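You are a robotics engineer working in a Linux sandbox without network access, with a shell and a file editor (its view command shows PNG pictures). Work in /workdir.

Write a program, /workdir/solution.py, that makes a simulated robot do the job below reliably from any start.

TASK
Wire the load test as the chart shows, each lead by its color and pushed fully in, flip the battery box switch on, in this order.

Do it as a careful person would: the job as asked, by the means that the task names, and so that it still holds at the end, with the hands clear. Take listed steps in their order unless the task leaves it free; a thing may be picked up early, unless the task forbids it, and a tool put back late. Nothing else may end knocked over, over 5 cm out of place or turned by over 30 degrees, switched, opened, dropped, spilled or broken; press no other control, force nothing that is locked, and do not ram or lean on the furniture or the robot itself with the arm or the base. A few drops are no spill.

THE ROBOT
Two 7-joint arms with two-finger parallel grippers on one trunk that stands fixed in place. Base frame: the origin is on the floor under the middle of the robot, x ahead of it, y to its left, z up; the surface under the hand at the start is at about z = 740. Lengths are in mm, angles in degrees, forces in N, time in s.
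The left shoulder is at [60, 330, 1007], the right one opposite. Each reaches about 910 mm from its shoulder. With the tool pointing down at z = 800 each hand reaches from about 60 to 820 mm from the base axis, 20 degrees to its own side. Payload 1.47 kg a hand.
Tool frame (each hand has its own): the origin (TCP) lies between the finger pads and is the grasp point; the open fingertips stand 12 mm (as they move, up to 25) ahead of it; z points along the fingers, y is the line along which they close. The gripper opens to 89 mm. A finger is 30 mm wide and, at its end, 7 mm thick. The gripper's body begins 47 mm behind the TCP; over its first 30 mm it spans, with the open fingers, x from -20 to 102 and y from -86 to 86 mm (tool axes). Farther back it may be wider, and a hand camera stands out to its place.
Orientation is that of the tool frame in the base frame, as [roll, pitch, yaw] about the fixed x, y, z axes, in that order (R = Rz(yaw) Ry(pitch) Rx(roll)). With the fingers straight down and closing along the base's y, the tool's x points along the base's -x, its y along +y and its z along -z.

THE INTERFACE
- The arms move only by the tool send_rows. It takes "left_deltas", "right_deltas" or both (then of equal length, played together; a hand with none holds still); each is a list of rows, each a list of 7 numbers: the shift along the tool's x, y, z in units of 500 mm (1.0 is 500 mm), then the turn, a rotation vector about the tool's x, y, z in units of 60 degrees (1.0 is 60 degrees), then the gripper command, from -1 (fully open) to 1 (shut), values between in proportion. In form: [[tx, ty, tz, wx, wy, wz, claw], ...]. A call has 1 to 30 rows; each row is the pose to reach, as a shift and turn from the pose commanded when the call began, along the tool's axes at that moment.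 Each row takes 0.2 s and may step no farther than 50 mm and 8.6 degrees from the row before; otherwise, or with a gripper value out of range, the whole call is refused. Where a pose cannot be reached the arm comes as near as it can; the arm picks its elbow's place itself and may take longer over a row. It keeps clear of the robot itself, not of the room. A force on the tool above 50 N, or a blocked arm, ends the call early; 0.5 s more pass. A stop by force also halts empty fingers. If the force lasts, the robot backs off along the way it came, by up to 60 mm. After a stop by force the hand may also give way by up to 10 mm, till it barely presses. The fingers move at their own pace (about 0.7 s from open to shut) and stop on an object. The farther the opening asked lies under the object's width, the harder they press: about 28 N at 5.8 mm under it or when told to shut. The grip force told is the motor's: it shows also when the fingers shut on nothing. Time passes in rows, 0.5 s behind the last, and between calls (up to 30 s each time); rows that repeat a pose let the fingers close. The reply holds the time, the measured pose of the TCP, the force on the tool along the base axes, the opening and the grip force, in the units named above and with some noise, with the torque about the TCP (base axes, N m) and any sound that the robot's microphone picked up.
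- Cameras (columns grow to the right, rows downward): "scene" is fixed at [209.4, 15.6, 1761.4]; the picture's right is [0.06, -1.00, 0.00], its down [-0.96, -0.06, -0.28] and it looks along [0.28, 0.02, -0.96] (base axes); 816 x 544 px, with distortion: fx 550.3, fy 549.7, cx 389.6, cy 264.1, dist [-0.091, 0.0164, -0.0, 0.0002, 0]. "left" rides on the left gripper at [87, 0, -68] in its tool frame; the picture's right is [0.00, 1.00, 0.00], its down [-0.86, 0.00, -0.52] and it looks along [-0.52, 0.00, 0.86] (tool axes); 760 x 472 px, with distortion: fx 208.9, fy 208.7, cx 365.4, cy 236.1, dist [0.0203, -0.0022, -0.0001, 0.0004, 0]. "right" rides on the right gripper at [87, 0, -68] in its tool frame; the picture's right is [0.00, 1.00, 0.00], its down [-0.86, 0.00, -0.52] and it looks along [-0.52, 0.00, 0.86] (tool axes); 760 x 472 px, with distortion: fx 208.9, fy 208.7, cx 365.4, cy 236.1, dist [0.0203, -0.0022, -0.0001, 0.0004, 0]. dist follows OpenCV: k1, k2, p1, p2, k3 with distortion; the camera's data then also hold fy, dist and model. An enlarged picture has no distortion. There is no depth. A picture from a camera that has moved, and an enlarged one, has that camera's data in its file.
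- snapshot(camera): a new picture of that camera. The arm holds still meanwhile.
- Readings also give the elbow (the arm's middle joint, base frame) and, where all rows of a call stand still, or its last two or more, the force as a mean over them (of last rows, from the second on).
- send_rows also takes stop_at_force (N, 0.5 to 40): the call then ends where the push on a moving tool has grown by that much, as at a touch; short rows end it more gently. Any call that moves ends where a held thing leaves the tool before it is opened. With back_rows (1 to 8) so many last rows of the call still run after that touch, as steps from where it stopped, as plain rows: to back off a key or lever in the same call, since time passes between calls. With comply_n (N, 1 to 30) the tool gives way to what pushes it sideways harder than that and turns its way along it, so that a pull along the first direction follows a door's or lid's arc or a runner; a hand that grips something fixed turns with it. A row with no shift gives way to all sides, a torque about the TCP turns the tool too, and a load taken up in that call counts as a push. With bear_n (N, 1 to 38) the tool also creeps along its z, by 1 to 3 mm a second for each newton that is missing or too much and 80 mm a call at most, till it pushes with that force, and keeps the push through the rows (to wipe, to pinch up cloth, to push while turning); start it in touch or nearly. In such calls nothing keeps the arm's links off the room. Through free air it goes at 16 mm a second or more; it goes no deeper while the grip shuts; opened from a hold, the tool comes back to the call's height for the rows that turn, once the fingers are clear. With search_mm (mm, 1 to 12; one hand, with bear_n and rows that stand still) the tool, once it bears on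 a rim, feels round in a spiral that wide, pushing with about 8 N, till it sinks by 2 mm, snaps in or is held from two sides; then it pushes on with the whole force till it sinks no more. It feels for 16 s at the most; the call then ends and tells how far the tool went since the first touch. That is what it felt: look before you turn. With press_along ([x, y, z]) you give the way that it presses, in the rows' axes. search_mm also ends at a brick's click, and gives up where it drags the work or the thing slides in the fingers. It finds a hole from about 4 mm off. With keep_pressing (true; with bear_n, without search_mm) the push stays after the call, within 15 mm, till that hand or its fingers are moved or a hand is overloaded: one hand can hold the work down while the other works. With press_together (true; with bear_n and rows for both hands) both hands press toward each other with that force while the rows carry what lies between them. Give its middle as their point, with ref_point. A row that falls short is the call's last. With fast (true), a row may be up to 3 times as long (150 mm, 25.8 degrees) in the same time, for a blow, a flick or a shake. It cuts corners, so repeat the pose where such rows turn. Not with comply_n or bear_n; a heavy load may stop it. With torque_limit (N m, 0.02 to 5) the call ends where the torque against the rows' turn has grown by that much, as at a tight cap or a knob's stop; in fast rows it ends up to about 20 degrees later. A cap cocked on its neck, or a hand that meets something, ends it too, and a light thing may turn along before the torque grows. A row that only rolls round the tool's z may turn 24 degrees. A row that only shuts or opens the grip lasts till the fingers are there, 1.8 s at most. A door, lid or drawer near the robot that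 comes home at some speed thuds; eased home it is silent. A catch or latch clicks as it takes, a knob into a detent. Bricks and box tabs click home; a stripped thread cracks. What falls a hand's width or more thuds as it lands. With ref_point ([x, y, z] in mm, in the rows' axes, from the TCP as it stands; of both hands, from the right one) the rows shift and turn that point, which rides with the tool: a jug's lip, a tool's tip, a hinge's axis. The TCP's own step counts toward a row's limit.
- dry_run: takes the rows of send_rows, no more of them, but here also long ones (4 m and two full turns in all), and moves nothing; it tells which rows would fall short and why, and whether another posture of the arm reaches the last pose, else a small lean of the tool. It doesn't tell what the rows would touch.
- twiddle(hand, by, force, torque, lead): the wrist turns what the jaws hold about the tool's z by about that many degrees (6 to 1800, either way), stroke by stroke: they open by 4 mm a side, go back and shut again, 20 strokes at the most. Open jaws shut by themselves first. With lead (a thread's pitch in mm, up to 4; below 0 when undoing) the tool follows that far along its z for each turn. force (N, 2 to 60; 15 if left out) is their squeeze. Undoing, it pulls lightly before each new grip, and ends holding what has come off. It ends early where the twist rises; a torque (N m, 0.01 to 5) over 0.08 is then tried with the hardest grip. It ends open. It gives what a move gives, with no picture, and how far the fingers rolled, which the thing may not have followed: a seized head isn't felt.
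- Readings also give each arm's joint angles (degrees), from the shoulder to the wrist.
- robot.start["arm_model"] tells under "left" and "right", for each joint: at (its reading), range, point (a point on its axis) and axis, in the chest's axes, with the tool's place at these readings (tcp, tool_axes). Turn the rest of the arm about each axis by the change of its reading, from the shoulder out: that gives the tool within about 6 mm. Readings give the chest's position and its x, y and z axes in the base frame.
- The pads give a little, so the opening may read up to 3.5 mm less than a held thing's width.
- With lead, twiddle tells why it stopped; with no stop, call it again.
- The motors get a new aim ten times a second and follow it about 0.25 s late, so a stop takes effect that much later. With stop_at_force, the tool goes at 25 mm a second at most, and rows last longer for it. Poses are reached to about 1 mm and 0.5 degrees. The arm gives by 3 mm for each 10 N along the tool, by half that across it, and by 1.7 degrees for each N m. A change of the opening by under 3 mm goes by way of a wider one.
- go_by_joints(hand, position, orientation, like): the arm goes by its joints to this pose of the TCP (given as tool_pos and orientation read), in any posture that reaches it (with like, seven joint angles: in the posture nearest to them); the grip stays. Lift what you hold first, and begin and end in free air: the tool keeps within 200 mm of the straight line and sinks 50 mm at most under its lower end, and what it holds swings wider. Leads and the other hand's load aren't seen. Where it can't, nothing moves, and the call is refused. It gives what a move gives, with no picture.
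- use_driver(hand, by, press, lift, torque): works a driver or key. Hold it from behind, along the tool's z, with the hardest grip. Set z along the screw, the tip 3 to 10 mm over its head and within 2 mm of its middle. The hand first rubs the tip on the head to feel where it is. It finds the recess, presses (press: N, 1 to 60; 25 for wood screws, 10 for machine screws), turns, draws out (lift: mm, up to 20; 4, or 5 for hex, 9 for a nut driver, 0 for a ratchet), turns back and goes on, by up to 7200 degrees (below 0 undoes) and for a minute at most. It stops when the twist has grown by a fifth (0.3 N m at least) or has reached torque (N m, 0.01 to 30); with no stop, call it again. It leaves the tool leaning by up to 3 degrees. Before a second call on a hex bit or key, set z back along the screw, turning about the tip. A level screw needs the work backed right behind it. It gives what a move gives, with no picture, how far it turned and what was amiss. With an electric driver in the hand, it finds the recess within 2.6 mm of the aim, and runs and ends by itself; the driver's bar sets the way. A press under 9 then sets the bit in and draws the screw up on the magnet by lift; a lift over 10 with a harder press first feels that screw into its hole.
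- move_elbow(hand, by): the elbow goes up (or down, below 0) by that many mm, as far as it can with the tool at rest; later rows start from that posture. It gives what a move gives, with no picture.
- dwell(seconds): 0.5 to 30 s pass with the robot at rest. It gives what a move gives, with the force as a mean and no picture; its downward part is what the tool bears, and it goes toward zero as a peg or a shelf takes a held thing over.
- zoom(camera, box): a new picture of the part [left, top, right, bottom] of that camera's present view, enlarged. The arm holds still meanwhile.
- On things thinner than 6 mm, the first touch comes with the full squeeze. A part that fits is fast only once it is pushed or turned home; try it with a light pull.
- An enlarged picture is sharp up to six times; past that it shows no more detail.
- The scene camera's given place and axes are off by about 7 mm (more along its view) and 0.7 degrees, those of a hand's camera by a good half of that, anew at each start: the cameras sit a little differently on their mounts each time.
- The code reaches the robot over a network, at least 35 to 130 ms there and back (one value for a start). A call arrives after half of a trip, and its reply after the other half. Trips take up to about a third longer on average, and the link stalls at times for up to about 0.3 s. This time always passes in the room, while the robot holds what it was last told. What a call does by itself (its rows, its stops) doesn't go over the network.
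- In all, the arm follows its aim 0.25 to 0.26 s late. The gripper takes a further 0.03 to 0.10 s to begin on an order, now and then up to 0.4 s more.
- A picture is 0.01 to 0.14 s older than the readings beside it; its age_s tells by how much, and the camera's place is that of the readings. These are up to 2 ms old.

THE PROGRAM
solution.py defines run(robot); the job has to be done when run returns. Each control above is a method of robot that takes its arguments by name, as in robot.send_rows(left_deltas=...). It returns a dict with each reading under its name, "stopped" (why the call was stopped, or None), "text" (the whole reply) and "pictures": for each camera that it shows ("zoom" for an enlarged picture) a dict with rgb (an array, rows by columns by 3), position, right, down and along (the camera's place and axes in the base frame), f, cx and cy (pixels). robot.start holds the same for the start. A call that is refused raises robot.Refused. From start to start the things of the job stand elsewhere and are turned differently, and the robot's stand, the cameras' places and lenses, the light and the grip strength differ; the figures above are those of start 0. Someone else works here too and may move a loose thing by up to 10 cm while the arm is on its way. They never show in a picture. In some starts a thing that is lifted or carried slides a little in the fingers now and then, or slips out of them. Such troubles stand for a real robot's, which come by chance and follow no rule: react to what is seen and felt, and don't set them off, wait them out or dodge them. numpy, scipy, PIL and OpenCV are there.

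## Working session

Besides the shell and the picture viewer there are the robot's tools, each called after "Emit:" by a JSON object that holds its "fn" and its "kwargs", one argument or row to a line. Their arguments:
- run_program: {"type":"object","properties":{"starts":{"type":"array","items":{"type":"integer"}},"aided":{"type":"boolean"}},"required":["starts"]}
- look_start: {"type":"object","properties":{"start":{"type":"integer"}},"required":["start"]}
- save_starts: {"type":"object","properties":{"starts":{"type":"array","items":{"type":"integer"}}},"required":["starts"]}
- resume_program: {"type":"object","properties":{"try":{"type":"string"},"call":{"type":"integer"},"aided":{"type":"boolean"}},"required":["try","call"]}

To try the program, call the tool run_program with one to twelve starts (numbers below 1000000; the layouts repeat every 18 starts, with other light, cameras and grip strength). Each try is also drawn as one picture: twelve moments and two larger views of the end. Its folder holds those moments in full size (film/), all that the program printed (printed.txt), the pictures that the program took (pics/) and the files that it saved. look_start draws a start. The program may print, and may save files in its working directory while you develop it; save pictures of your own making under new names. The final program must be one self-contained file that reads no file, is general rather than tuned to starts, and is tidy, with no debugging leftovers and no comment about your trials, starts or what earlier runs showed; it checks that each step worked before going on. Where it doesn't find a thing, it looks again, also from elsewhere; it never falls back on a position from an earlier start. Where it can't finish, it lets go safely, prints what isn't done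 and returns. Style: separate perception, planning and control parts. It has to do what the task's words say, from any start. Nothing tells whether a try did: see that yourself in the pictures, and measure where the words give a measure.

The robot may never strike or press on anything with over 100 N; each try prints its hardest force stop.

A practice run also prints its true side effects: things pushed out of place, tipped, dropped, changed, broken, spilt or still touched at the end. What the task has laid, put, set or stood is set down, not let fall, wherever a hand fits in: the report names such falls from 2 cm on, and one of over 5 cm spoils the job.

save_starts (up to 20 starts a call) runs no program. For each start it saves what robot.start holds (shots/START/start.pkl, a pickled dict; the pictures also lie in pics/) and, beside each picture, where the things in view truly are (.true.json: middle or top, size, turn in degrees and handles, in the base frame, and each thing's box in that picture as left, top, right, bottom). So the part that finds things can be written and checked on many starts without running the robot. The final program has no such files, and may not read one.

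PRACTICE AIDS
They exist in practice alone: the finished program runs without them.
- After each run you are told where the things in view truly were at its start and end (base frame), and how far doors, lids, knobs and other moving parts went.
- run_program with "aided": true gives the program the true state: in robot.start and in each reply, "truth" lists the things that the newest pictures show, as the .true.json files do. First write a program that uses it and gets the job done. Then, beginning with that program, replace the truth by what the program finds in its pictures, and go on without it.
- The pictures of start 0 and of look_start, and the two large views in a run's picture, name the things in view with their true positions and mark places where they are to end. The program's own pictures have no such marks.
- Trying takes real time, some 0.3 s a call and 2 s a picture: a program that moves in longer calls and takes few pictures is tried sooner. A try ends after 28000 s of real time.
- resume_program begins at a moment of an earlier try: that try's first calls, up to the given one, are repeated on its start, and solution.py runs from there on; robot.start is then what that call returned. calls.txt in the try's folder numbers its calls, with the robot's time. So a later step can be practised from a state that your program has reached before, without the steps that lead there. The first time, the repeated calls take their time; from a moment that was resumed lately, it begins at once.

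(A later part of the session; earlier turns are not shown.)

```bash
cd /workdir && cat src/32_work.py src/39_run.py
```

```text
class Handler:
    """Carries out one move with one hand."""

    GUARD = 2.5     # a lead that pulls harder than this has caught on something

    def __init__(self, hand, boxes, move):
        self.hand, self.boxes, self.move = hand, boxes, move
        self.grasp = move.grasp
        self.held = None

    def _guarded(self, *poses, stride=5.0, **options):
        self.hand.go(*poses, stride=stride, stop_at_force=self.GUARD, **options)

    def _between_fingers(self):
        place, axes = self.hand.pose
        return self.hand.zoom(place + np.array([[-18, 20, 24], [-18, -20, 24]]) @ axes.T)

    def _plug_in_hand(self):
        """Where the held plug should be now."""
        place, axes = self.hand.pose
        centre, axis = place + axes @ self.held[0], axes @ self.held[1]
        return Plug(self.grasp.plug.colour, centre, yaw_of(axis), float(np.degrees(np.arcsin(axis[2]))))

    def _hold(self, plug):
        place, axes = self.hand.pose
        self.held = axes.T @ (plug.centre - place), axes.T @ plug.axis

    def _bringing(self, goal, out=0.0, rise=0.0):
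        """The tool's pose that has the held plug level, this far short of a goal and this much higher."""
        tilt = np.degrees(np.arctan2(self.held[1][2], -self.held[1][0]))
        axes = tool_axes(goal.yaw, tilt)
        return goal.at(-out) + UP * rise - axes @ self.held[0], axes

    def approach(self):
        """Come to rest over the plug and look at it closely; it must still lie where it was seen."""
        hand, grasp = self.hand, self.grasp
        place, axes = grasp.pose
        hand.go((place + UP * 150, axes), (place + UP * 70, axes), opening=grasp.opening, rest=1)
        self._guarded((place + UP * 52, axes), rest=2)
        hand.aim = hand.pose
        view = LeadView(hand.zoom(grasp.place + np.outer((-40, 50), heading(grasp.yaw))),
                        hand.fingers + [box.bulk for box in self.boxes.values()])
        if grasp.on_cable or self.move.begins_in_hole:
            stretch = grasp.place + np.outer(np.arange(-14, 6), heading(grasp.yaw))
            print("   close", np.nanmean(view.read(stretch[None], [grasp.plug.colour])))
            if np.mean(view.read(stretch[None], [grasp.plug.colour]) > -1.5) < 0.4:
                raise Setback("it is no longer where it was seen")
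            return
        plug, borne_out = fit_plug([view], grasp.plug, (10, 10, 0.3, 20, 1))
        print("   close", plug.centre - grasp.plug.centre, round(wrap(plug.yaw - grasp.plug.yaw), 1), round(borne_out, 2))
        if borne_out < 0.5 or norm(plug.centre - grasp.plug.centre) > 6 or abs(wrap(plug.yaw - grasp.yaw)) > 8:
            raise Setback("the plug is no longer where it was seen")
        self.grasp = Grasp(plug, grasp.along, plug.at(grasp.along), plug.yaw, grasp.opening, grasp.tilt)

    def take(self):
        """Lower the fingers round the plug, feel that nothing lies under them, and shut them."""
        hand, grasp = self.hand, self.grasp
        place, axes = grasp.pose
        if lowest_point(grasp.pose) > TABLE + 2.5:
            self._guarded(grasp.pose, rest=1)
        else:
            self._guarded((place + UP * 9, axes))
            hand.move((place - UP * 5, axes), stride=1.5, stop_at_force=self.GUARD)
            print("   touch", round(lowest_point(hand.pose) - TABLE, 1), hand.force)
            if lowest_point(hand.pose) > TABLE + 1.8:
                raise Setback("something lies under a finger")
            hand.go(hand.shifted(UP * (0.7 if grasp.on_cable else 1.2)))
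        hand.go(opening=0, rest=1)
        print("   gap", hand.gap)
        if not (1.0 < hand.gap < 9.5 if grasp.on_cable else 8.5 < hand.gap < 12.5):
            raise Setback(f"the fingers shut to {hand.gap:.1f} mm")
        self._hold(Plug(grasp.plug.colour, grasp.plug.centre, grasp.plug.yaw if grasp.on_cable
                        else yaw_of(-hand.pose[1][:, 0]), grasp.plug.pitch))
        if self.move.socket and not self.move.begins_in_hole:
            plug = held_plug(self._between_fingers(), self._plug_in_hand())
            if plug is None or norm(plug.centre - grasp.plug.centre) > 4:
                raise Setback("the plug doesn't sit well in the fingers")
            self._hold(plug)

    def _carry(self, pose):
        """Lift the fingertips to the move's height and bring them over a pose."""
        start = self.hand.aim
        up, over = ((place + UP * (TABLE + self.move.lift - lowest_point((place, axes))), axes)
                    for place, axes in (start, pose))
        self._guarded(up if up[0][2] > start[0][2] else start, over, stride=20, rest=1)

    def lay(self):
        self._carry(self.grasp.carrying(self.move.goal))

    def line_up(self):
        """Bring the pin before its hole, and see both; give the plug's seat as this camera has it."""
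        hand, seat = self.hand, self.move.goal
        self._carry(self._bringing(seat, GATE))
        self._guarded(self._bringing(seat, PIN_LENGTH + 12), rest=2)
        hand.aim = hand.pose
        view, expected = self._between_fingers(), self._plug_in_hand()
        plug = held_plug(view, expected)
        hole = find_socket(view, seat.at(PLUG_FRONT), heading(seat.yaw + 90))
        print("   line up", None if plug is None else plug.centre - expected.centre, None if hole is None else hole - seat.at(PLUG_FRONT), hand.gap)
        if plug is None or norm(plug.centre - expected.centre) > 3.5:
            raise Setback("the plug has shifted in the fingers")
        if hole is None:
            raise Setback("the socket isn't where it was seen")
        self._hold(plug)
        return Plug(seat.colour, view.slide(hole, seat.centre) - seat.axis * PLUG_FRONT, seat.yaw)

    def _short_of(self, seat):
        return (seat.centre - self._plug_in_hand().centre) @ seat.axis

    def _push_on(self, seat):
        return -self.hand.force @ seat.axis

    def enter(self, seat):
        """Set the pin into the hole, feeling for it if need be."""
        hand = self.hand
        hand.go(self._bringing(seat, PIN_LENGTH + 3), stride=3)
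        hand.go(hand.shifted(seat.axis * 7.5), stride=2, rest=2)
        print("   a", round(self._short_of(seat), 1), hand.force)
        if self._short_of(seat) > PIN_LENGTH - 2.2 and self._push_on(seat) > 4:
            hand.move(rest=1, bear_n=10, search_mm=5, press_along=(hand.aim[1].T @ seat.axis).tolist())
            print("   s", round(self._short_of(seat), 1), hand.force, hand.reading["stopped"])
            if self._short_of(seat) > PIN_LENGTH - 2.2:
                raise Setback("the pin didn't find its hole")

    def push_home(self, seat):
        """Let the hole guide the pin in, then push till the plug has snapped in and bears on the front."""
        hand = self.hand
        hand.go(hand.shifted(seat.axis * max(self._short_of(seat) - 4, 0.5)), stride=2, rest=1, comply_n=3)
        hand.aim = hand.pose
        step = max(self._short_of(seat), 0) + 3.5
        for _ in range(8):
            hand.go(hand.shifted(seat.axis * step), stride=4, rest=2)
            print("   b", round(self._short_of(seat), 1), hand.force, hand.heard, hand.gap)
            if self._push_on(seat) > (13 if hand.has_heard("snap") else 26):
                break
            step = 2.0
        if not (hand.has_heard("snap") or self.move.begins_in_hole and self._short_of(seat) < 1.5):
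            raise Setback("the plug didn't snap in")

    def let_go(self):
        """Open the fingers and lift them off the plug."""
        hand = self.hand
        hand.move(opening=max(self.grasp.opening, 15.0))
        hand.move(hand.shifted(-hand.aim[1][:, 2] * 55), stride=12)
        self.held = None

    def set_down(self):
        """Put what is held on the table, clear of the boxes."""
        hand = self.hand
        place, axes = hand.aim
        face = min(box.middle[0] for box in self.boxes.values())
        if self.move.socket and lowest_point(hand.aim) > TABLE + 20 and place[0] > face - 110:
            hand.move(hand.shifted(-self.move.goal.axis * (place[0] - face + 110)), stride=5, stop_at_force=self.GUARD)
        hand.move(hand.shifted(UP * (TABLE + 1.2 - lowest_point(hand.aim))), stride=4, stop_at_force=self.GUARD)

    def carry_out(self):
        self.hand.heard.clear()
        self.approach()
        try:
            self.take()
            if self.move.socket is None:
                self.lay()
                return
            seat = self.move.goal
            if not self.move.begins_in_hole:
                seat = self.line_up()
                self.enter(seat)
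            self.push_home(seat)
            self.held = None
        finally:
            if self.held is not None and self.hand.gap > 1.0:
                self.set_down()
            self.let_go()


def press_rocker(hand, rocker, battery):
    """Press the rocker's ON end with the shut fingertips, then feel whether it has stayed down."""
    tip, axes = rocker - battery.leftward * ROCKER_ARM + UP * FINGER_REACH, tool_axes(battery.yaw, 0)
    hand.settle((tip + UP * 60, axes), (tip + UP * 16, axes), opening=0)
    for force in (6.0, 1.5):
        hand.move((tip - UP * 3, axes), stride=1, stop_at_force=force)
        height = lowest_point(hand.pose) - TABLE
        print("   press", round(height, 1), hand.force, hand.heard)
        hand.settle((tip + UP * 16, axes))
    if abs(height - ROCKER_DOWN) > 1.8:
        raise Setback("the switch didn't stay down")


class Job:
    """The whole job, step by step."""

    ROUNDS = 48

    def __init__(self, robot):
        self.robot = robot
        self.hands = {name: Hand(robot, name) for name in SIDE}
        self.lookout = Lookout(robot, self.hands)
        self.history = History()
        self.wired = set()          # the sockets whose plugs are home
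        self.switched_on = False

    def _reaches(self, name, way):
        hand = self.hands[name]
        return hand.arm.follow(hand.joints, way) is not None

    def _attempt(self, title, step, *arguments):
        """Do a step and tell whether it worked; if not, say why and take the hands out of the way."""
        try:
            step(*arguments)
            return True
        except (Setback, self.robot.Refused) as trouble:
            print(f"{title}: {trouble}")
            self._clear_hands()
            return False

    def _clear_hands(self):
        for hand in self.hands.values():
            try:
                self.lookout.park(hand)
            except (Setback, self.robot.Refused) as trouble:
                print(f"clearing the hands: {trouble}")

    def _inspect(self):
        """Strike off the plugs that are no longer home; give those that stick in their holes."""
        plugs, boxes = self.lookout.inspect(self.wired), self.lookout.boxes
        out = {socket: (seated_plug(boxes, plug.colour, socket).centre - plug.centre) @ plug.axis
               for socket, plug in plugs.items()}
        print("inspect", {k: round(float(v), 1) for k, v in out.items()})
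        self.wired = {socket for socket in self.wired if out.get(socket, PIN_LENGTH) < 3.2}
        return {socket: plug for socket, plug in plugs.items() if socket not in self.wired}

    def _next_move(self, in_doubt):
        """Look, from other places too while a plug is missing or nothing can be done, and choose a move."""
        half_in = {}
        for look in range(3):
            relief = self.lookout.survey(heading(180 * look + 50 * self.history.rounds) * 30 * (look > 0))
            if look == (0 if in_doubt else 1) and self.history.rounds > 1:
                half_in = self._inspect()
            boxes, taken = self.lookout.boxes, self.wired | set(half_in)
            loose = relief.loose_plugs([seated_plug(boxes, COLOUR_OF[socket], socket) for socket in taken])
            print("loose", [(p.colour, (p.centre - self.lookout.centre).round().tolist(), round(p.yaw), round(p.pitch), round(float(p.q), 2)) for p in loose])
            planner = Planner(boxes, relief, loose, taken, self._reaches, self.history)
            move = next(planner.moves(half_in), None) if look or len(loose) + len(taken) == len(COLOUR_OF) else None
            note(self, planner, move)
            if move:
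                return move
        self.history.blanks += 1
        raise Setback("no plug was found that can be taken")

    def _advance(self, in_doubt):
        move = self._next_move(in_doubt)
        hand = self.hands[move.hand]
        self.history.begin(move)
        Handler(hand, self.lookout.boxes, move).carry_out()
        self.history.finish(move)
        if move.socket:
            self.wired.add(move.socket)
        self.lookout.park(hand)
        if hand.has_heard("pop"):
            raise Setback("a plug was heard coming out")

    def _confirm(self):
        self.lookout.survey()
        self._inspect()
        if self.wired != set(COLOUR_OF):
            raise Setback("not every plug is home")

    def _wire(self):
        smooth = True
        while self.history.rounds < self.ROUNDS and self.history.blanks < 3:
            self.history.rounds += 1
            if self.wired != set(COLOUR_OF):
                smooth = self._attempt("wiring", self._advance, not smooth)
            elif self._attempt("checking", self._confirm):
                return True
            else:
                smooth = False
        return False

    def _switch_on(self):
        hand = self.hands["left"]
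        press_rocker(hand, self.lookout.find_rocker(hand), self.lookout.boxes["battery"])
        self.switched_on = True

    def do(self):
        if any(self._attempt("finding the boxes", self.lookout.find_boxes) for _ in range(2)) and self._wire():
            any(self._attempt("switching on", self._switch_on) for _ in range(3))
        self._clear_hands()

    def report(self):
        for name, label in sorted(set(COLOUR_OF) - self.wired):
            print(f"Not done: the {COLOUR_OF[name, label]} plug is not in {name} {label}.")
        print("Done: all ten plugs are in, and the switch is on." if self.switched_on else "Not done: the switch is not on.")


def run(robot):
    job = Job(robot)
    job.do()
    job.report()
```

```bash
cd /workdir && cat src/11_boxes.py
```

```text
# ---- The boxes -------------------------------------------------------------------------

@dataclass
class Box:
    """A box's front: the middle of its row of sockets, and the way that plugs go in."""
    name: str
    middle: np.ndarray
    yaw: float

    @property
    def inward(self):
        return heading(self.yaw)

    @property
    def leftward(self):
        return heading(self.yaw + 90)

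    @property
    def sockets(self):
        count = len(SOCKETS[self.name])
        return self.middle + np.outer((count - 1) / 2 - np.arange(count), self.leftward) * SOCKET_PITCH

    def socket(self, label):
        return self.sockets[[name for name, _ in SOCKETS[self.name]].index(label)]

    def front(self, margin):
        """The corners of the part of the front that lies within margin of the sockets."""
        return np.array([end + self.leftward * side * margin + UP * rise * margin
                         for end, side in zip(self.sockets[[0, -1]], (1, -1)) for rise in (-1, 1)])

    @property
    def bulk(self):
        """The corners of a block that holds the box."""
        half = BOX_WIDTH[self.name] / 2 + 4
        return np.array([self.middle + self.inward * depth + self.leftward * side + UP * rise
                         for depth in (-4, 100) for side in (-half, half) for rise in (-SOCKET_HEIGHT, 90)])

    def neighbour(self, name):
        """Where the next box to the right is to be expected."""
        step = (BOX_WIDTH[self.name] + BOX_WIDTH[name]) / 2 + BOX_GAP
        return Box(name, self.middle - heading(90) * step, 0.0)


def yellow_boxes(view):
    """Rough fronts of the large yellow things in a view, the nearest first."""
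    cell = 4.0
    points = lattice(UP * TABLE, heading(90), np.arange(-700, 700, cell), heading(0), np.arange(200, 1000, cell))
    yellow = colour_masks(view.sample(points))["yellow"] & view.shows(points)
    labels, count = ndimage.label(ndimage.binary_opening(yellow, np.ones((7, 7))))
    fronts = []
    for label in range(1, count + 1):
        blob = points[labels == label]
        if len(blob) * cell ** 2 > 4000:
            foot = blob[blob[:, 0] < blob[:, 0].min() + 25]
            fronts.append(Box("battery", foot.mean(axis=0) + [-15.0, 0.0, SOCKET_HEIGHT], 0.0))
    return sorted(fronts, key=lambda box: box.middle[0])


def socket_pattern(cell):
    """How a socket looks in blue light (two bright rings), and the radius of each cell."""
    steps = np.arange(-round(9 / cell), round(9 / cell) + 1) * cell
    radius = np.hypot(*np.meshgrid(steps, steps))
    rings = 0.6 * np.exp(-((radius - HOLE_RING) / 0.7) ** 2) + np.exp(-((radius - DISC_RADIUS - 0.4) / 0.8) ** 2)
    return np.float32(rings), radius


def disc_centre(view, point, leftward):
    """The centre of the socket's disc near a point, by its rim; None where there is no rim."""
    angles, radii = np.linspace(0, 2 * np.pi, 48, endpoint=False), np.arange(5.6, 10.4, 0.1)
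    spokes = np.outer(np.cos(angles), leftward) + np.outer(np.sin(angles), UP)
    terms = np.stack([np.cos(angles), np.sin(angles), np.cos(2 * angles), np.sin(2 * angles),
                      np.ones_like(angles)], axis=1)
    for _ in range(2):
        blue = view.sample(point + spokes[:, None] * radii[None, :, None])[..., 2]
        rim = radii[0] + 0.1 * peak_of(ndimage.gaussian_filter1d(blue, 2.5, axis=1, order=1))
        miss = rim - np.median(rim)
        for slack in (1.0, 0.5, 0.25, 0.15):
            weight = 1 / (1 + (miss / slack) ** 2)
            shape = np.linalg.lstsq(terms * weight[:, None], rim * weight, rcond=None)[0]
            miss = rim - terms @ shape
        point = point + shape[0] * leftward + shape[1] * UP
    return point if np.mean(np.abs(miss) < 0.25) > 0.85 else None


def disc_colour(view, point, leftward):
    angles = np.linspace(0, 2 * np.pi, 24, endpoint=False)
    ring = point + 5.4 * (np.outer(np.cos(angles), leftward) + np.outer(np.sin(angles), UP))
    masks = colour_masks(view.sample(ring[None]))
    return next((colour for colour in ("yellow", "red") if masks[colour].mean() > 0.8), "black")


def find_box(view, guess, margin):
    """The box whose sockets lie within margin of the guess, with their pixels; or None."""
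    planes = (Box(guess.name, guess.middle + guess.inward * depth, guess.yaw + turn)
              for turn, depth in product((0, 12, -12), (0, 18, -18, 36, -36)))
    return next(filter(None, (box_in_plane(view, plane, margin) for plane in planes)), None)


def box_in_plane(view, guess, margin):
    cell, reach = 0.3, margin + 10
    half = norm(guess.sockets[0] - guess.middle) + reach
    points = lattice(guess.middle, guess.leftward, np.arange(-half, half, cell), UP, np.arange(-reach, reach, cell))
    rings, radius = socket_pattern(cell)
    match = cv2.matchTemplate(view.sample(points)[..., 2], rings, cv2.TM_CCOEFF_NORMED,
                              mask=np.float32(radius < DISC_RADIUS + 0.8))
    match = np.pad(np.nan_to_num(match, posinf=0, neginf=0), len(rings) // 2)
    peaks = np.argwhere((match == ndimage.maximum_filter(match, 25)) & (match > 0.25))
    discs = []
    for row, column in sorted(peaks, key=lambda peak: -match[tuple(peak)])[:16]:
        centre = disc_centre(view, points[row, column], guess.leftward)
        if centre is not None and view.shows(centre):
            discs.append((view.slide(centre, guess.middle), disc_colour(view, centre, guess.leftward)))
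    choices = [[place for place, colour in discs if colour == wanted] for _, wanted in SOCKETS[guess.name]]
    for places in map(np.array, product(*choices)):
        box = Box(guess.name, places.mean(axis=0), wrap(yaw_of(places[0] - places[-1]) - 90))
        if norm(box.sockets - places).max() < 1.2 * len(places) and abs(wrap(box.yaw - guess.yaw)) < 30:
            return box, view.pixels(places)
    return None


def calibrate(sightings, boxes):
    """Fit a hand camera's mount and the boxes to sightings (picture, box name, socket pixels)."""
    names = sorted({name for _, name, _ in sightings})

    def unpack(values):
        return values[:6], {name: Box(name, np.array([x, y, TABLE + SOCKET_HEIGHT]), yaw)
                            for name, (x, y, yaw) in zip(names, values[6:].reshape(-1, 3))}

    def misses(values):
        mount, fitted = unpack(values)
        terms = [mount / [4, 4, 4, 0.5, 0.5, 0.5]]
        for picture, name, pixels in sightings:
            view, sockets = View(picture, mount), fitted[name].sockets
            miss = (view.pixels(sockets) - pixels) / view.focal * norm(sockets - view.place)[:, None]
            terms += [miss.mean(axis=0) / 0.15, (miss - miss.mean(axis=0)).ravel() / 0.04]
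        return np.concatenate(terms)

    first = np.concatenate([np.zeros(6)] + [[*boxes[name].middle[:2], boxes[name].yaw] for name in names])
    fit = least_squares(misses, first, loss="soft_l1", f_scale=2.0)
    return (*unpack(fit.x), float(np.sqrt(np.mean(fit.fun ** 2))))


def print_on_front(view, box, margin=0.0):
    """The lines printed on a box's front, as if seen from straight ahead, and the place of each cell."""
    half = BOX_WIDTH[box.name] / 2 - 9 + margin
    points = lattice(box.middle, box.leftward, np.arange(-half, half, 0.5), UP, np.arange(-32 - margin, 26 + margin, 0.5))
    light = np.log(view.sample(points) + 20)
    lines = cv2.GaussianBlur(light, (0, 0), 1.6) - cv2.GaussianBlur(light, (0, 0), 5.0)
    return lines / np.sqrt(cv2.GaussianBlur(lines ** 2, (0, 0), 8.0).mean(axis=-1, keepdims=True) + 0.002), points


def follow_box(view, box, known_print, margin, turns):
    """Where a box stands now, by the print on its front, and how well that matches."""
    def best_at(yaw):
        turned = Box(box.name, box.middle, yaw)
        match = cv2.matchTemplate(print_on_front(view, turned, margin)[0], known_print, cv2.TM_CCORR_NORMED)
        row, column = np.unravel_index(match.argmax(), match.shape)
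        seen = box.middle + (peak_of(match[row]) / 2 - margin) * turned.leftward \
            + (peak_of(match[:, column]) / 2 - margin) * UP
        return Box(box.name, view.slide(seen, box.middle), yaw), float(match.max())

    for turns, next_margin in ((turns, 6.0), (np.arange(-4, 5, 2), 3.0)):
        box, _ = max((best_at(box.yaw + turn) for turn in turns), key=lambda fit: fit[1])
        margin = next_margin
    matches = np.array([best_at(box.yaw + turn)[1] for turn in range(-2, 3)])
    return best_at(box.yaw + peak_of(matches) - 2)


def find_socket(view, point, leftward, margin=6.0):
    """The hole near a point, by the ring printed round it, in the plane of the front; or None."""
    cell = 0.15
    rings, radius = socket_pattern(cell)
    steps = np.arange(-margin - 9, margin + 9, cell)
    blue = view.sample(lattice(point, leftward, steps, UP, steps))[..., 2]
    match = cv2.matchTemplate(blue, rings, cv2.TM_CCOEFF_NORMED, mask=np.float32(radius < 4.6))
    match = np.nan_to_num(match, posinf=0, neginf=0)
    row, column = np.array(np.unravel_index(match.argmax(), match.shape)) + len(rings) // 2
    return point + steps[column] * leftward + steps[row] * UP if match.max() > 0.45 else None


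def find_switch(view, battery):
    """The middle of the rocker, the dark patch on the battery box's top; or None."""
    cell = 0.4
    points = lattice(battery.middle + UP * (SWITCH_HEIGHT - SOCKET_HEIGHT), battery.leftward,
                     np.arange(-40, 40, cell), battery.inward, np.arange(4, 60, cell))
    brightness = view.sample(points).max(axis=-1)
    dark = ndimage.binary_fill_holes(brightness < 0.55 * np.median(brightness))
    labels, count = ndimage.label(wide_parts(dark, 4 / cell))
    patches = [points[labels == label] for label in range(1, count + 1)]
    patches = [patch for patch in patches if 200 < len(patch) * cell ** 2 < 900]
    return patches[0].mean(axis=0) if len(patches) == 1 else None
```

```bash
cd /workdir && cat src/12_leads.py
```

```text
# ---- The leads -------------------------------------------------------------------------

@dataclass(eq=False)
class Plug:
    """A plug: its middle, and the way that its pin points."""
    colour: str
    centre: np.ndarray
    yaw: float
    pitch: float = 0.0

    @property
    def axis(self):
        return heading(self.yaw, self.pitch)

    def at(self, along):
        return self.centre + np.multiply.outer(along, self.axis)

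    def outline(self, eye):
        """Points on the outline of the plug's coloured part, as it is seen from eye."""
        side = np.cross(self.axis, eye - self.centre)
        side /= norm(side)
        near = np.cross(side, self.axis) * np.sign((self.at(PLUG_FRONT) - eye) @ self.axis)
        along = np.array([-29, -26, -24, -22, -20, -14, -11, -8, -5, -2, 1, 4, 7, 9.0])
        flank = np.outer(np.interp(along, *PLUG_PROFILE), side)
        angles = np.radians([-60, -48, -36, -24, 24, 36, 48, 60])
        rim = PLUG_RADIUS * (np.outer(np.cos(angles), near) + np.outer(np.sin(angles), side))
        return np.concatenate([self.at(along) + flank, self.at(along) - flank, self.at(PLUG_FRONT) + rim])


def table_colour(rgb):
    pixels = np.float32(rgb[::4, ::4]).reshape(-1, 3)
    grey = pixels[pixels.min(axis=1) >= 0.7 * pixels.max(axis=1)]
    return np.median(grey[grey.mean(axis=1) >= 0.6 * np.percentile(grey.mean(axis=1), 90)], axis=0)


def depth_in(mask):
    """How many cells each cell of a mask lies from its edge."""
    return np.clip(cv2.distanceTransform(np.uint8(mask), cv2.DIST_L2, 5) - 0.5, 0, 500)


def wide_parts(mask, radius):
    """The parts of a mask that a disc of this radius fits in."""
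    return mask & grown(depth_in(mask) >= radius, radius + 2)


def grown(mask, radius):
    return depth_in(~mask) < radius


def largest_part(mask):
    labels, _ = ndimage.label(mask)
    return labels == np.bincount(labels[mask], minlength=2)[1:].argmax() + 1


def bulky_things(bare, millimetre):
    """The pixels that show neither the table nor something slim that lies on it."""
    rim = int(25 * millimetre)
    table = largest_part(~wide_parts(np.pad(~bare, rim, mode="edge"), 4.5 * millimetre))
    return grown(wide_parts(~table, 24 * millimetre), 12 * millimetre)[rim:-rim, rim:-rim] & ~table[rim:-rim, rim:-rim]


class LeadView:
    """A view split up by the leads' colours; solids (corner points) are what else it is known to show."""

    def __init__(self, view, solids):
        self.view = view
        millimetre = view.focal[0] / (view.place[2] - TABLE)
        balanced = cv2.GaussianBlur(np.float32(view.rgb), (0, 0), 0.6) / table_colour(view.rgb)
        most, least = balanced.max(axis=-1), balanced.min(axis=-1)
        grey = least > 0.62 * most - 0.03
        black = grey & (most < 0.6) & grown(grey & (most < 0.43), 1.0)
        masks = {**colour_masks(balanced * 170), "black": ~grown(~grown(black, 1.5 * millimetre), 1.5 * millimetre)}
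        solid = np.zeros(most.shape, np.uint8)
        for corners in solids:
            cv2.fillConvexPoly(solid, cv2.convexHull(np.int32(view.pixels(corners).clip(-9999, 9999))), 1)
        solid |= bulky_things((most > 0.56) & (least > 0.7 * most) & (solid == 0), millimetre)
        self.open = np.float32(solid == 0)
        masks = {colour: cv2.medianBlur(np.uint8(mask), 3) > solid for colour, mask in masks.items()}
        self.inside = {}
        for colour, mask in masks.items():
            hidden = np.any([solid] + [masks[other] for other in masks if other != colour], axis=0)
            self.inside[colour] = np.where(grown(hidden, 1.0), np.nan, depth_in(mask) - depth_in(~mask))

    def read(self, points, colours):
        """How many mm inside each colour's outline the points appear; NaN where they are hidden."""
        view = self.view
        pixels = np.float32(view.pixels(points))
        scale = np.float32((points - view.place) @ view.axes[:, 2] / view.focal[0])
        return scale * np.array([cv2.remap(self.inside[colour], pixels, None, cv2.INTER_LINEAR, borderValue=np.nan)
                                 for colour in colours])


def fit_plug(views, guess, slack=(20.0, 20.0, 4.0, 40.0, 8.0)):
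    """The plug whose outline best fits the views, and the share of its outline that they bear out.

    slack tells how far x, y, z, yaw and pitch may well be from the guess."""
    first = np.array([*guess.centre, guess.yaw, guess.pitch, 0.0])

    def misses(values):
        plug = Plug(guess.colour, values[:3], *values[3:5])
        return np.concatenate([view.read(plug.outline(view.view.place)[None], [plug.colour]).ravel()
                               for view in views]) - values[5]

    def terms(change):
        miss = np.nan_to_num(misses(first + change))
        return np.concatenate([np.where(miss > 0, 1.2 * np.tanh(miss / 1.2), miss) / 0.5, change / [*slack, 0.3]])

    def rates(change):
        return np.stack([terms(change + step) - terms(change - step) for step in 0.2 * np.eye(6)], axis=1) / 0.4

    values = first + least_squares(terms, np.zeros(6), rates, loss="cauchy", max_nfev=25).x
    miss = misses(values)
    counted = np.sum(miss < 0.9) + 0.5 * np.sum(miss >= 0.9)     # more of the same colour may lie alongside
    borne_out = np.sum(np.abs(miss) < 0.9) / max(counted, 0.6 * len(miss) / len(views))
    return Plug(guess.colour, values[:3], wrap(values[3]), values[4]), borne_out


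def slid_onto_edges(view, plug, edges, outwards, along, across):
    """The plug, slid along and across itself to where its colour ends at these edge points; or None."""
    rgb = np.float32(view.rgb)
    image = -np.log(rgb.max(axis=-1) + 15) if plug.colour == "black" else np.float32(colour_masks(rgb)[plug.colour])
    image = cv2.GaussianBlur(image, (0, 0), 1.5)
    shifts = lattice(np.zeros(3), heading(plug.yaw + 90), np.arange(-across, across + 0.1, 0.15),
                     plug.axis, np.arange(*along, 0.2))
    match = sum(weight * view.sample(edge + step * outward + shifts, image) for edge, outward in zip(edges, outwards)
                for step, weight in ((-2.0, 0.3), (-0.3, 0.7), (0.3, -0.7), (1.0, -0.3))) / len(edges)
    if match.max() < 0.25:
        return None
    return Plug(plug.colour, plug.centre + shifts.reshape(-1, 3)[match.argmax()], plug.yaw, plug.pitch)


def held_plug(view, plug):
    """Where a plug sits between the fingers, by its front rim; or None."""
    rim = plug.outline(view.place)[-8:]
    return slid_onto_edges(view, plug, rim, (rim - plug.at(PLUG_FRONT)) / PLUG_RADIUS, (-14, 14), 3)


def plug_in_socket(view, seat):
    """The plug that sticks in a socket, fully or not, by its shoulders and flanks as seen from above; or None."""
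    side = np.cross(seat.axis, view.place - seat.centre)
    sides = np.outer((-1, 1), side / norm(side))
    flanks = [(seat.at(along) + way * np.interp(along, *PLUG_PROFILE), way)
              for along in (-29.0, -25.0, -19.0, -15.5, 0.0) for way in sides]
    shoulders = [(seat.at(-17.0) + way * 4.9, -seat.axis) for way in sides]
    return slid_onto_edges(view, seat, *zip(*flanks, *shoulders), (-PIN_LENGTH - 2, 5), 5)


class Relief:
    """The table from above, carved out of several views: where each lead runs, and how high."""

    CELL = 1.5

    def __init__(self, views, low, high):
        self.views, self.low = views, np.array([low[0], low[1], TABLE])
        self.points = lattice(self.low, heading(90), np.arange(0, high[1] - low[1], self.CELL),
                              heading(0), np.arange(0, high[0] - low[0], self.CELL))
        girth = np.full((len(CHART), *self.points.shape[:2]), -9.0, np.float32)
        height = np.zeros_like(girth)
        for level in np.arange(2.0, 64.0, 3.5):
            inside = np.array([view.read(self.points + UP * level, CHART) for view in views])
            count = np.isfinite(inside).sum(axis=0)
            votes = np.nansum(np.clip(np.minimum(inside, 2.5 * inside), -9, 10), axis=0)
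            here = np.where(count >= 2, votes / np.maximum(count, 1) - 0.004 * level, -9)
            height[here > girth] = level
            girth = np.float32(np.maximum(girth, here))
        self.girth, self.height = dict(zip(CHART, girth)), dict(zip(CHART, height))
        self.crossed = grown(girth.max(axis=0) > 0.2, 2.0)      # here one lead may hide another
        seen = [view.view.shows(self.points) & (view.view.sample(self.points, view.open) > 0.5) for view in views]
        table = largest_part(wide_parts(np.any(seen, axis=0), 25 / self.CELL))
        self.room = depth_in(table) * self.CELL
        self.edge = self.low[0] + np.median(table.argmax(axis=0)) * self.CELL
        self.clutter = ~table & (self.points[..., 0] > self.edge + 30)

    def at(self, image, points):
        """What one of the maps holds under these points."""
        cells = np.rint((np.asarray(points)[..., :2] - self.low[:2]) / self.CELL).astype(int)
        cells = np.clip(cells, 0, np.array(image.shape) - 1)
        return image[cells[..., 0], cells[..., 1]]

    def cloud(self, colour):
        """Points that cover a lead; specks are left out."""
        mask = (self.girth[colour] > 0.2) & (self.room > 2)
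        labels, count = ndimage.label(grown(mask, 1.0))
        strength = ndimage.sum_labels(self.girth[colour] * mask, labels, range(count + 1))
        return (self.points + self.height[colour][..., None] * UP)[mask & (strength[labels] > 60)]

    def _plug_shapes(self, colour):
        """Places and turns in which a lead is as thick as a plug would be, the likeliest first."""
        girth, along = self.girth[colour], np.arange(-39.0, 16.0, 3.0)
        wanted = np.minimum(np.interp(along, (-28, -15), (2.0, PLUG_RADIUS)), PLUG_FRONT - along).clip(-1, None)
        cells = (girth > 3.0) & (self.room > 6) & (self.height[colour] < SOCKET_HEIGHT + 8)
        places = self.points[cells] + np.outer(self.height[colour][cells].clip(PLUG_RADIUS, None), UP)
        yaws = np.arange(-180, 180, 6)
        lines = np.array([np.outer(along + 3, heading(yaw)) for yaw in yaws])
        excess = self.at(girth, places[:, None, None] + lines).clip(-1, None) - wanted
        likeness = np.exp(-(excess / np.where(excess > 0, 2.8, 1.6)) ** 2).mean(axis=-1)
        for cell, turn in sorted(np.argwhere(likeness > 0.45), key=lambda index: -likeness[tuple(index)]):
            yield Plug(colour, places[cell] + 3 * heading(yaws[turn]), yaws[turn])

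    def plugs(self, colour, count, seated):
        """Up to count loose plugs of a colour; seated are the plugs that are in their sockets."""
        def apart(plug, others, slack):
            return all(norm(plug.at(-5.0) - other.at(np.arange(-35.0, 8.0))).min() > slack
                       for other in others if other.colour == colour)

        guesses, fits, sure = [], [], []
        for guess in self._plug_shapes(colour):
            if len(guesses) == 14 or len(sure) == count:
                break
            if apart(guess, seated, 16) and apart(guess, sure, 8) and all(
                    norm(guess.centre - other.centre) > 5 or abs(wrap(guess.yaw - other.yaw)) > 25 for other in guesses):
                guesses.append(guess)
                plug, borne_out = fit_plug(self.views, guess)
                fits.append((borne_out - 0.02 * (10 - len(self.trace(plug, 40))), plug))
                if fits[-1][0] > 0.8 and apart(plug, seated + sure, 8):
                    sure.append(plug)
        found = []
        for merit, plug in sorted(fits, key=lambda fit: -fit[0]):
            if merit > 0.55 and apart(plug, seated + found, 8):
                plug.q = merit
                if plug.centre[2] < TABLE + 9 and abs(plug.pitch) < 5:
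                    plug.centre[2], plug.pitch = TABLE + PLUG_RADIUS, 0.0
                found.append(plug)
        return found[:count]

    def loose_plugs(self, seated):
        return [plug for colour in CHART
                for plug in self.plugs(colour, 2 - sum(other.colour == colour for other in seated), seated)]

    def trace(self, plug, length, step=4.0):
        """Places along the cable behind a plug, each with the way toward the plug."""
        girth, turns = self.girth[plug.colour].clip(-3.0 * ~self.crossed, 2), np.arange(-24, 25, 3)
        place, yaw, track = plug.at(PLUG_TAIL), plug.yaw, []
        for _ in range(int(length / step)):
            ways = np.array([heading(yaw + turn) for turn in turns])
            merit = self.at(girth, place - ways[:, None] * np.arange(2.0, 14.0)[:, None]).mean(axis=1)
            if merit.max() < -0.5:
                break
            yaw += turns[np.argmax(merit - 0.0015 * turns ** 2)]
            place = place - heading(yaw) * step
            place[2] += np.clip(TABLE + self.at(self.height[plug.colour], place) - place[2], -1.5, 1.5)
            track.append((place, yaw))
        return track
```

```bash
cd /workdir && for f in wrap edit check sum push ins evalp replan lib base; do echo "#### $f"; cat dev/$f.py; done; ls runs | head -50
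```

```text
#### wrap

# ---- development recorder (not part of the final program)
import pickle as _pickle, time as _time
_run = run
class _Recorder:
    def __init__(s, robot):
        s._r = robot; s.start = robot.start; s.Refused = robot.Refused; s.log = [dict(call='start', kw={}, reply=s._slim(robot.start))]
    def _slim(s, r):
        d = {k: v for k, v in r.items() if k != 'pictures'}
        d['pictures'] = {c: {k: (cv2.imencode('.png', np.asarray(v), [cv2.IMWRITE_PNG_COMPRESSION, 1])[1] if k == 'rgb' else v) for k, v in p.items()} for c, p in r.get('pictures', {}).items()}
        return d
    def __getattr__(s, name):
        f = getattr(s._r, name)
        def call(**kw):
            r = f(**kw); s.log.append(dict(call=name, kw=kw, reply=s._slim(r))); return r
        return call
def print(*a):
    with open('out.txt', 'a') as f: f.write(' '.join(map(str, a)) + '\n')
def truth(c=''):
    T = next((e['reply']['truth'] for e in REC.log[::-1] if e['reply'].get('truth')), [])
    return [(t['name'].split()[0], t['centre'], t['yaw'] - 90, t['tilt']) for t in T if 'plug' in t['name'] and t['name'].startswith(c)]
_COL=dict(red=(255,0,0),black=(0,0,0),yellow=(220,200,0),orange=(255,130,0),blue=(0,60,255))
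_STATES=[]
def note(job, planner, move):
    R=planner.relief; im=np.full(R.points.shape,255,np.uint8); im[R.room<=0]=200
    for c in ['black','red','yellow','orange','blue']: im[(R.girth[c]>0.2)&(R.room>2)]=_COL[c]
    px=lambda p:tuple(int(round(v)) for v in ((np.asarray(p)[:2]-R.low[:2])/R.CELL)[::-1])
    for b in planner.boxes.values():
        for s,(lab,_) in zip(b.sockets,SOCKETS[b.name]): cv2.circle(im,px(s),3,_COL[COLOUR_OF[b.name,lab]],-1 if (b.name,lab) in job.wired else 1)
    for p in planner.loose: cv2.line(im,px(p.at(11.)),px(p.at(27.)),(0,170,0) if planner.firm_grasps(p) else (255,0,255),2)
    if move:
        g=move.grasp; cv2.polylines(im,[np.int32([px(g.place+heading(g.yaw)*a*15+heading(g.yaw+90)*b*(g.opening/2+7)) for a,b in((1,1),(1,-1),(-1,-1),(-1,1))])],True,(0,200,200),1)
        cv2.line(im,px(g.plug.centre),px(move.goal.centre),(0,200,200),1)
    im=im[::-1,::-1].copy(); cv2.putText(im,f"{len(_STATES)} {move.hand[0] if move else ''}",(3,20),0,0.7,(0,0,0),2)
    cv2.imwrite(f'map{len(_STATES):02d}.png',im[...,::-1])
    print('==',len(_STATES),'call',len(REC.log),'t',max(h.reading['t'] for h in job.hands.values()),planner.orders()[:1],move and (move.hand,move.goal.colour,move.socket,float(move.grasp.along),move.grasp.opening,(move.goal.centre-move.grasp.plug.centre).round(),float(move.lift)))
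    _STATES.append(dict(call=len(REC.log),wired=set(job.wired),boxes={n:(b.middle,b.yaw) for n,b in planner.boxes.items()},mounts={n:h.mount for n,h in job.hands.items()},joints={n:h.joints for n,h in job.hands.items()},centre=job.lookout.centre))
    _pickle.dump(_STATES,open('states.pkl','wb'))
def run(robot):
    global REC
    np.set_printoptions(precision=2, suppress=True, linewidth=200)
    REC = _Recorder(robot); t = _time.time(); c = _time.process_time()
    try: _run(REC)
    except Exception:
        import traceback; print(traceback.format_exc()); raise RuntimeError('see out.txt') from None
    finally:
        _pickle.dump(REC.log, open('log.pkl', 'wb')); print('real', round(_time.time() - t), 'cpu', round(_time.process_time() - c))
#### edit
def edit(path,*pairs):
    path='/workdir/'+path; s=open(path).read()
    for a,b in pairs:
        if isinstance(a,tuple):
            i=s.index(a[0]); j=s.index(a[1],i+1) if a[1] else len(s); s=s[:i]+b+s[j:]
        else:
            assert s.count(a)==1,(path,a,s.count(a)); s=s.replace(a,b)
    open(path,'w').write(s)
#### check
import ast,builtins,re,glob
s=''.join(open(f).read() for f in sorted(glob.glob('/workdir/src/*.py')))
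t=ast.parse(s); st=set(dir(builtins)); 
for n in ast.walk(t):
    if isinstance(n,ast.Name) and not isinstance(n.ctx,ast.Load): st.add(n.id)
    if isinstance(n,(ast.FunctionDef,ast.ClassDef)): st.add(n.name)
    if isinstance(n,ast.arg): st.add(n.arg)
    if isinstance(n,ast.alias): st.add(n.asname or n.name)
print('undefined',{n.id for n in ast.walk(t) if isinstance(n,ast.Name)}-st)
print('used once',[w for w in st-set(dir(builtins)) if len(re.findall(r'\b'+w+r'\b',s))==1])
defs={n.name for n in ast.walk(t) if isinstance(n,ast.FunctionDef)}|{n.attr for n in ast.walk(t) if isinstance(n,ast.Attribute) and isinstance(n.ctx,ast.Store)}|{n.target.id for n in ast.walk(t) if isinstance(n,ast.AnnAssign)}|st
print('attrs',{n.attr for n in ast.walk(t) if isinstance(n,ast.Attribute) and not(isinstance(n.value,ast.Name) and n.value.id in('np','cv2','ndimage','Rotation'))}-defs)
print('long lines',[i+1 for i,l in enumerate(s.split('\n')) if len(l)>120], len(s.split('\n')))
#### sum
# a short account of runs: sum.py run...
import sys,re,glob
for run in sys.argv[1:]:
  for f in sorted(glob.glob(f'/workdir/runs/{run}/out.txt')):
    o=[]; n=0
    for l in open(f):
        l=l.rstrip()
        if l.startswith('loose'): n=l.count("('")
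        elif l.startswith('=='):
            m=re.search(r"== (\d+) .*\] \('(\w)\w+', '(\w+)', (None|\(.*?\)), (-?[\d.]+), ([\d.]+), array\(\[(.*?)\]\), ([\d.]+)",l)
            if not m: o.append(f"{l.split()[1]}:-({n})"); continue
            k,h,c,s,a,op,d,lift=m.groups(); d=[int(float(x)) for x in d.split(',')]
            o.append(f"{k}:{h} {c[:3]}"+(f" sh{d[0]},{d[1]}" if s=='None' else '>'+s[2]+s.split("'")[3])+('' if a=='-8.0' else f" @{a[:-2]}")+(f" L{float(lift):.0f}" if float(lift)>48 else ''))
        elif l.startswith('inspect'): o.append('I['+' '.join(re.findall(r': (-?[\d.]+)',l))+']')
        elif not l.startswith(('   ','left ','right ')): o.append('<'+l.replace('wiring: ','').replace('the ','')[:58]+'>')
    print(f.split('/')[-2],' | '.join(o),'\n')
#### push
import re,glob,sys
for f in sorted(glob.glob(f'/workdir/runs/{sys.argv[1]}/out.txt')):
    for blk in open(f).read().split('== ')[1:]:
        m=re.search(r"\] \('(\w)\w+', '\w+', (\(.*?\)), (-?\d+)",blk.split('\n')[0]); b=re.findall(r"   b (-?[\d.]+) \[ *(-?[\d.]+) +(-?[\d.]+) +(-?[\d.]+) *\] \[(.*?)\]",blk)
        if m and b and 'snap' not in b[0][4]:
            print(f.split('/')[-2],blk.split()[0],m[1],m[2],re.search(r'line up (\[.*?\])',blk)[1] if 'line up' in blk else '',' '.join(f"{x[0]}:{float(x[1]):.0f},{float(x[2]):.0f},{float(x[3]):.0f}{'*' if 'snap' in x[4] else ''}" for x in b))
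#### ins
exec(open('/workdir/dev/lib.py').read())
R=[]
for d in sorted(glob.glob(f'/workdir/runs/{sys.argv[1]}')):
    run=d.split('/')[-1]; L=load(run); SS=states(run)
    for i,e in enumerate(L):
        if 'comply_n' in e['kw'] and 'comply_n' not in L[i-1]['kw']:
            h='left' if 'left_deltas' in e['kw'] else 'right'; S=[s for s in SS if s['call']<=i][-1]
            boxes={n:Box(n,*b) for n,b in S['boxes'].items()}; g=lambda j,k:np.array(L[j]['reply'][h+'_'+k])
            s=min(COLOUR_OF,key=lambda s:norm(boxes[s[0]].socket(s[1])-g(i,'tool_pos')))
            z=[j for j in pics(L) if j<i][-1]; T=min([p for p in tplugs(L,z)],key=lambda p:norm(p.centre-g(z-1,'tool_pos')),default=None)
            f=lambda j: np.array(L[j]['reply'].get(h+'_mean force',g(j,'wrist_force')))
            R.append((s,run[-2:],h[0],f(i-1),f(i),g(i,'ft_torque'),g(i,'tool_pos')-g(i-1,'tool_pos'),T and (T.centre[2]-g(z-1,'tool_pos')[2]+g(i-1,'tool_pos')[2]-782,T.pitch,T.yaw-boxes[s[0]].yaw),'snap' in L[i+1]['reply']['text'],f(i+1)[0]))
pickle.dump(R,open('/workdir/tmp/ins.pkl','wb'))
n=lambda a:' '.join(f'{x:.1f}' for x in a)
for s in COLOUR_OF:
    X=[r for r in R if r[0]==s]
    print(s,'Fx a',n([r[3][0] for r in X]),'| Fx c',n([r[4][0] for r in X]),'| Fz c',n([r[4][2] for r in X]),'| dz',n([r[7][0] for r in X if r[7]]))
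A=np.array([[*r[4],*r[5],*r[7]] for r in R if r[7]])
print(np.corrcoef(np.c_[A[:,0],np.hypot(A[:,1],A[:,2]),A[:,1:],abs(A[:,5]),abs(A[:,7:])].T)[0])
#### evalp
# perception against truth for the states of a run: evalp.py run [states]
exec(open('/workdir/dev/lib.py').read())
def relief_at(L,S):
    I,boxes,V=survey_at(L,S); c=S['centre']
    return I,boxes,Relief(V,c+[-380,-430,0],c+[40,460,0])
if __name__=='__main__':
    run=sys.argv[1]; L=load(run); SS=states(run); ims=[]
    for k in (map(int,sys.argv[2].split(',')) if len(sys.argv)>2 else range(len(SS))):
        S=SS[k]; t=time.time(); I,boxes,R=relief_at(L,S); t1=time.time()-t
        seated=[seated_plug(boxes,COLOUR_OF[s],s) for s in S['wired']]
        T={tuple(p.centre):p for i in I for p in tplugs(L,i)}.values()
        T=[p for p in T if all(norm(p.centre-q.centre)>5 for q in seated)]
        F=[p for c in CHART if set(CHART[c])-S['wired'] for p in R.plugs(c,9,seated)]
        o=[]
        for p in F:
            q=min([q for q in T if q.colour==p.colour],key=lambda q:norm(q.centre-p.centre),default=None)
            e=norm(q.centre-p.centre) if q else 99
            o.append(f"{p.colour[:3]}{p.q:.2f}"+(f"!{e:.0f}/{wrap(p.yaw-q.yaw) if q else 0:.0f}" if e>3 or abs(wrap(p.yaw-q.yaw))>3 else ''))
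        miss={q.colour for q in T if not any(p.colour==q.colour and norm(p.centre-q.centre)<6 for p in F)}
        print(k,' '.join(o),'MISS' if miss else '',miss or '',f'{t1:.1f}+{time.time()-t-t1:.1f}s',flush=True); ims.append(draw(R)[0])
    mont(ims[:12],'/workdir/tmp/m.png',3,594,280)
#### replan
# the planner's choice at the states of a run: replan.py run states
__name__,_main='x',__name__=='__main__'
exec(open('/workdir/dev/evalp.py').read())
def planner_at(L,S):
    I,boxes,R=relief_at(L,S); st=L[0]['reply']
    arms={n:Arm(st['arm_model'][n],st['chest position'],st['chest axes']) for n in SIDE}
    loose=R.loose_plugs([seated_plug(boxes,COLOUR_OF[s],s) for s in S['wired']])
    return Planner(boxes,R,loose,S['wired'],lambda n,way:arms[n].follow(S['joints'][n],way) is not None,History())
def say(m): return m and (m.hand,m.goal.colour,m.socket,(m.grasp.plug.centre[:2]).round().tolist(),float(m.grasp.along),m.grasp.opening,(m.goal.centre-m.grasp.plug.centre).round().tolist(),float(m.lift))
if _main:
    run=sys.argv[1]; L=load(run); SS=states(run)
    for k in map(int,sys.argv[2].split(',')):
        t=time.time(); P=planner_at(L,SS[k]); t1=time.time()
        print(k,P.orders()[:1],say(next(P.moves({}),None)),f'{t1-t:.1f}+{time.time()-t1:.1f}')
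#### lib
import glob, pickle, sys, os
sys.path.insert(0,'/workdir/dev')
from mont import mont
exec(''.join(open(f).read() for f in sorted(glob.glob('/workdir/src/*.py'))))
np.set_printoptions(precision=2,suppress=True,linewidth=200)
def load(run):
    return pickle.load(open(glob.glob(f'/workdir/runs/{run}/log.pkl')[0],'rb'))
def picture(e,c=None):
    p=dict(e['reply']['pictures'][c] if c else list(e['reply']['pictures'].values())[0]); p['rgb']=cv2.imdecode(p['rgb'],1); return p
def pics(L): return [i for i,e in enumerate(L) if e['call'] in('zoom','snapshot')]
def cal(run): return pickle.load(open(f'/workdir/runs/{run}/cal.pkl','rb'))
def notes(r): return [l[:230] for l in r['text'].split('\n') if not l.startswith(('left_','right_','chest','t:','left joints','right joints'))]
def show(L,a,b,J=False):
    for i in range(a,min(b,len(L))):
        e=L[i]; r=e['reply']; k=e['kw']
        h='left' if 'left_deltas' in k else 'right' if 'right_deltas' in k else k.get('hand')
        if h: print(i,h[0],r['t'],len(k.get(h+'_deltas',[])),r[h+'_tool_pos'],r[h+'_orientation'],'F',r[h+'_wrist_force'],r[h+'_finger_gap'],r[h+'_joint angles'] if J else '',{a:b for a,b in k.items() if 'deltas' not in a and np.isscalar(b)},notes(r))
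        else: print(i,e['call'],k)

import time
COL=dict(red=(255,0,0),black=(0,0,0),yellow=(220,200,0),orange=(255,130,0),blue=(0,60,255))
def body(b): return np.array([b.middle+b.inward*d+b.leftward*s*(BOX_WIDTH[b.name]/2+3)+UP*z for d in(-3,100) for s in(-1,1) for z in(-42,100)])
def pose(L,i,h):
    r=next(L[j]['reply'] for j in range(i,-1,-1) if h+'_tool_pos' in L[j]['reply'])
    return np.array(r[h+'_tool_pos']),Rotation.from_euler('xyz',r[h+'_orientation'],degrees=True).as_matrix(),r[h+'_finger_gap']
def fingers(p,A,gap): return [p+np.array([[x,s*(gap/2+y),z] for x in(-17,17) for y,z in((-1,27),(9,27),(-1,-20),(22,-20))])@A.T for s in(-1,1)]
def tplugs(L,i): return [Plug(t['name'].split()[0],np.array(t['centre']),wrap(t['yaw']-90),90-t['tilt']) for t in L[i]['reply'].get('truth',[]) if 'plug' in t['name']]
def draw(R):
    im=np.full(R.points.shape,255,np.uint8); im[R.room<=0]=200; H=im.copy()
    for c in ['black','red','yellow','orange','blue']:
        k=R.girth[c]>0; im[k]=COL[c]; H[k]=cv2.applyColorMap(np.uint8(R.height[c]*4),cv2.COLORMAP_JET)[...,::-1][k]
    return [im[::-1,::-1].copy(),H[::-1,::-1].copy()]

def states(run): return pickle.load(open(f'/workdir/runs/{run}/states.pkl','rb'))
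def survey_at(L,S):
    I=[i for i in pics(L) if i<S['call']][-NV:]
    boxes={n:Box(n,*b) for n,b in S['boxes'].items()}
    return I,boxes,[LeadView(View(picture(L[i]),S['mounts'][L[i]['kw']['camera']]),[b.bulk for b in boxes.values()]+fingers(*pose(L,i,L[i]['kw']['camera']))) for i in I]
NV=6
def maps(run,ks=None,cols=3):
    F=sorted(glob.glob(f'/workdir/runs/{run}/map*.png')); F=[F[k] for k in ks] if ks else F
    mont([cv2.imread(f)[...,::-1].copy() for f in F],'/workdir/tmp/m.png',cols,594,280)
def rows(L,a,b):
    for i in range(a,b):
        e=L[i]; r=e['reply']; k=e['kw']; h='left' if 'left_deltas' in k else 'right' if 'right_deltas' in k else None
        if h: print(i,h[0],r['t'],r[h+'_tool_pos'],r[h+'_orientation'],'F',r[h+'_wrist_force'],'T',r[h+'_ft_torque'],r[h+'_finger_gap'],'c' if 'comply_n' in k else '',[n[:70] for n in notes(r)] or '')
        else: print(i,e['call'])
def lineup(L,S): return [i for i in pics(L) if i>=S['call']][2]
#### base
import numpy as np, pickle, time
from scipy.spatial.transform import Rotation as Rot
def tool_rot(yaw=0., tilt=0., roll=0.):
    return Rot.from_euler('ZYX',[yaw,-tilt,roll],degrees=True).as_matrix() @ np.diag([-1.,1.,-1.])
class X:
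    def __init__(s, robot):
        s.r=robot; s.last=robot.start; s.claw={h:(-1. if robot.start[h+'_finger_gap']>85 else (1. if robot.start[h+'_grasp_force']>5 else 1-2*robot.start[h+'_finger_gap']/89)) for h in ('left','right')}; s.log=[]; s.truth=robot.start.get('truth')
    def pose(s,h):
        return np.array(s.last[h+'_tool_pos']), Rot.from_euler('xyz',s.last[h+'_orientation'],degrees=True).as_matrix()
    def move(s,h,p=None,R=None,gap=None,step=30.,hold=0,quiet=False,**kw):
        p0,R0=s.pose(h)
        p=p0 if p is None else np.array(p,float); R=R0 if R is None else R
        if gap is not None: s.claw[h]=float(np.clip(1-2*gap/89,-1,1))
        d=R0.T@(p-p0); w=Rot.from_matrix(R0.T@R).as_rotvec(degrees=True)
        n=int(max(1,np.ceil(np.linalg.norm(d)/step),np.ceil(np.linalg.norm(w)/7)))
        rows=[[*map(float,d*k/n/500),*map(float,w*k/n/60),s.claw[h]] for k in range(1,n+1)]
        rows+= [rows[-1]]*hold
        t=time.time()
        s.last=s.r.send_rows(**{h+'_deltas':rows[:30]},**kw)
        if not quiet: print(h,'t',s.last['t'],'real %.1f'%(time.time()-t),'aim',p.round(1),'at',s.last[h+'_tool_pos'],s.last[h+'_orientation'],'F',s.last[h+'_wrist_force'],'T',s.last[h+'_ft_torque'],'gap',s.last[h+'_finger_gap'],s.last[h+'_grasp_force'],'J',s.last[h+'_joint angles'],'stopped',s.last['stopped'],list(s.last['pictures']))
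        if n>30 and not s.last['stopped']: return s.move(h,p,R,gap,step,hold,quiet,**kw)
        return s.last
    def pic(s,cam,box=None,tag=''):
        t=time.time()
        r=s.r.snapshot(camera=cam) if box is None else s.r.zoom(camera=cam,box=[int(b) for b in box])
        P=r['pictures']['zoom' if box is not None else cam]
        if 'truth' in r: s.truth=r['truth']
        s.log.append(dict(tag=tag,cam=cam,box=box,pic=P,read={k:v for k,v in r.items() if k!='pictures'},last={k:v for k,v in s.last.items() if k!='pictures'}))
        print('pic',len(s.log)-1,tag,cam,box,P['rgb'].shape,P['f'],'real %.1f'%(time.time()-t))
        return P
    def save(s):
        pickle.dump(s.log,open('log.pkl','wb'))
002_start0
003_start9
005_start16
005_start3
005_start8
006_start9
007_start1
007_start13
007_start16
007_start18
008_start18
008_start21
008_start27
008_start31
009_start18
010_start54
010_start57
010_start59
010_start62
010_start64
010_start67
010_start68
010_start71
011_start67
012_start67
013_start67
```

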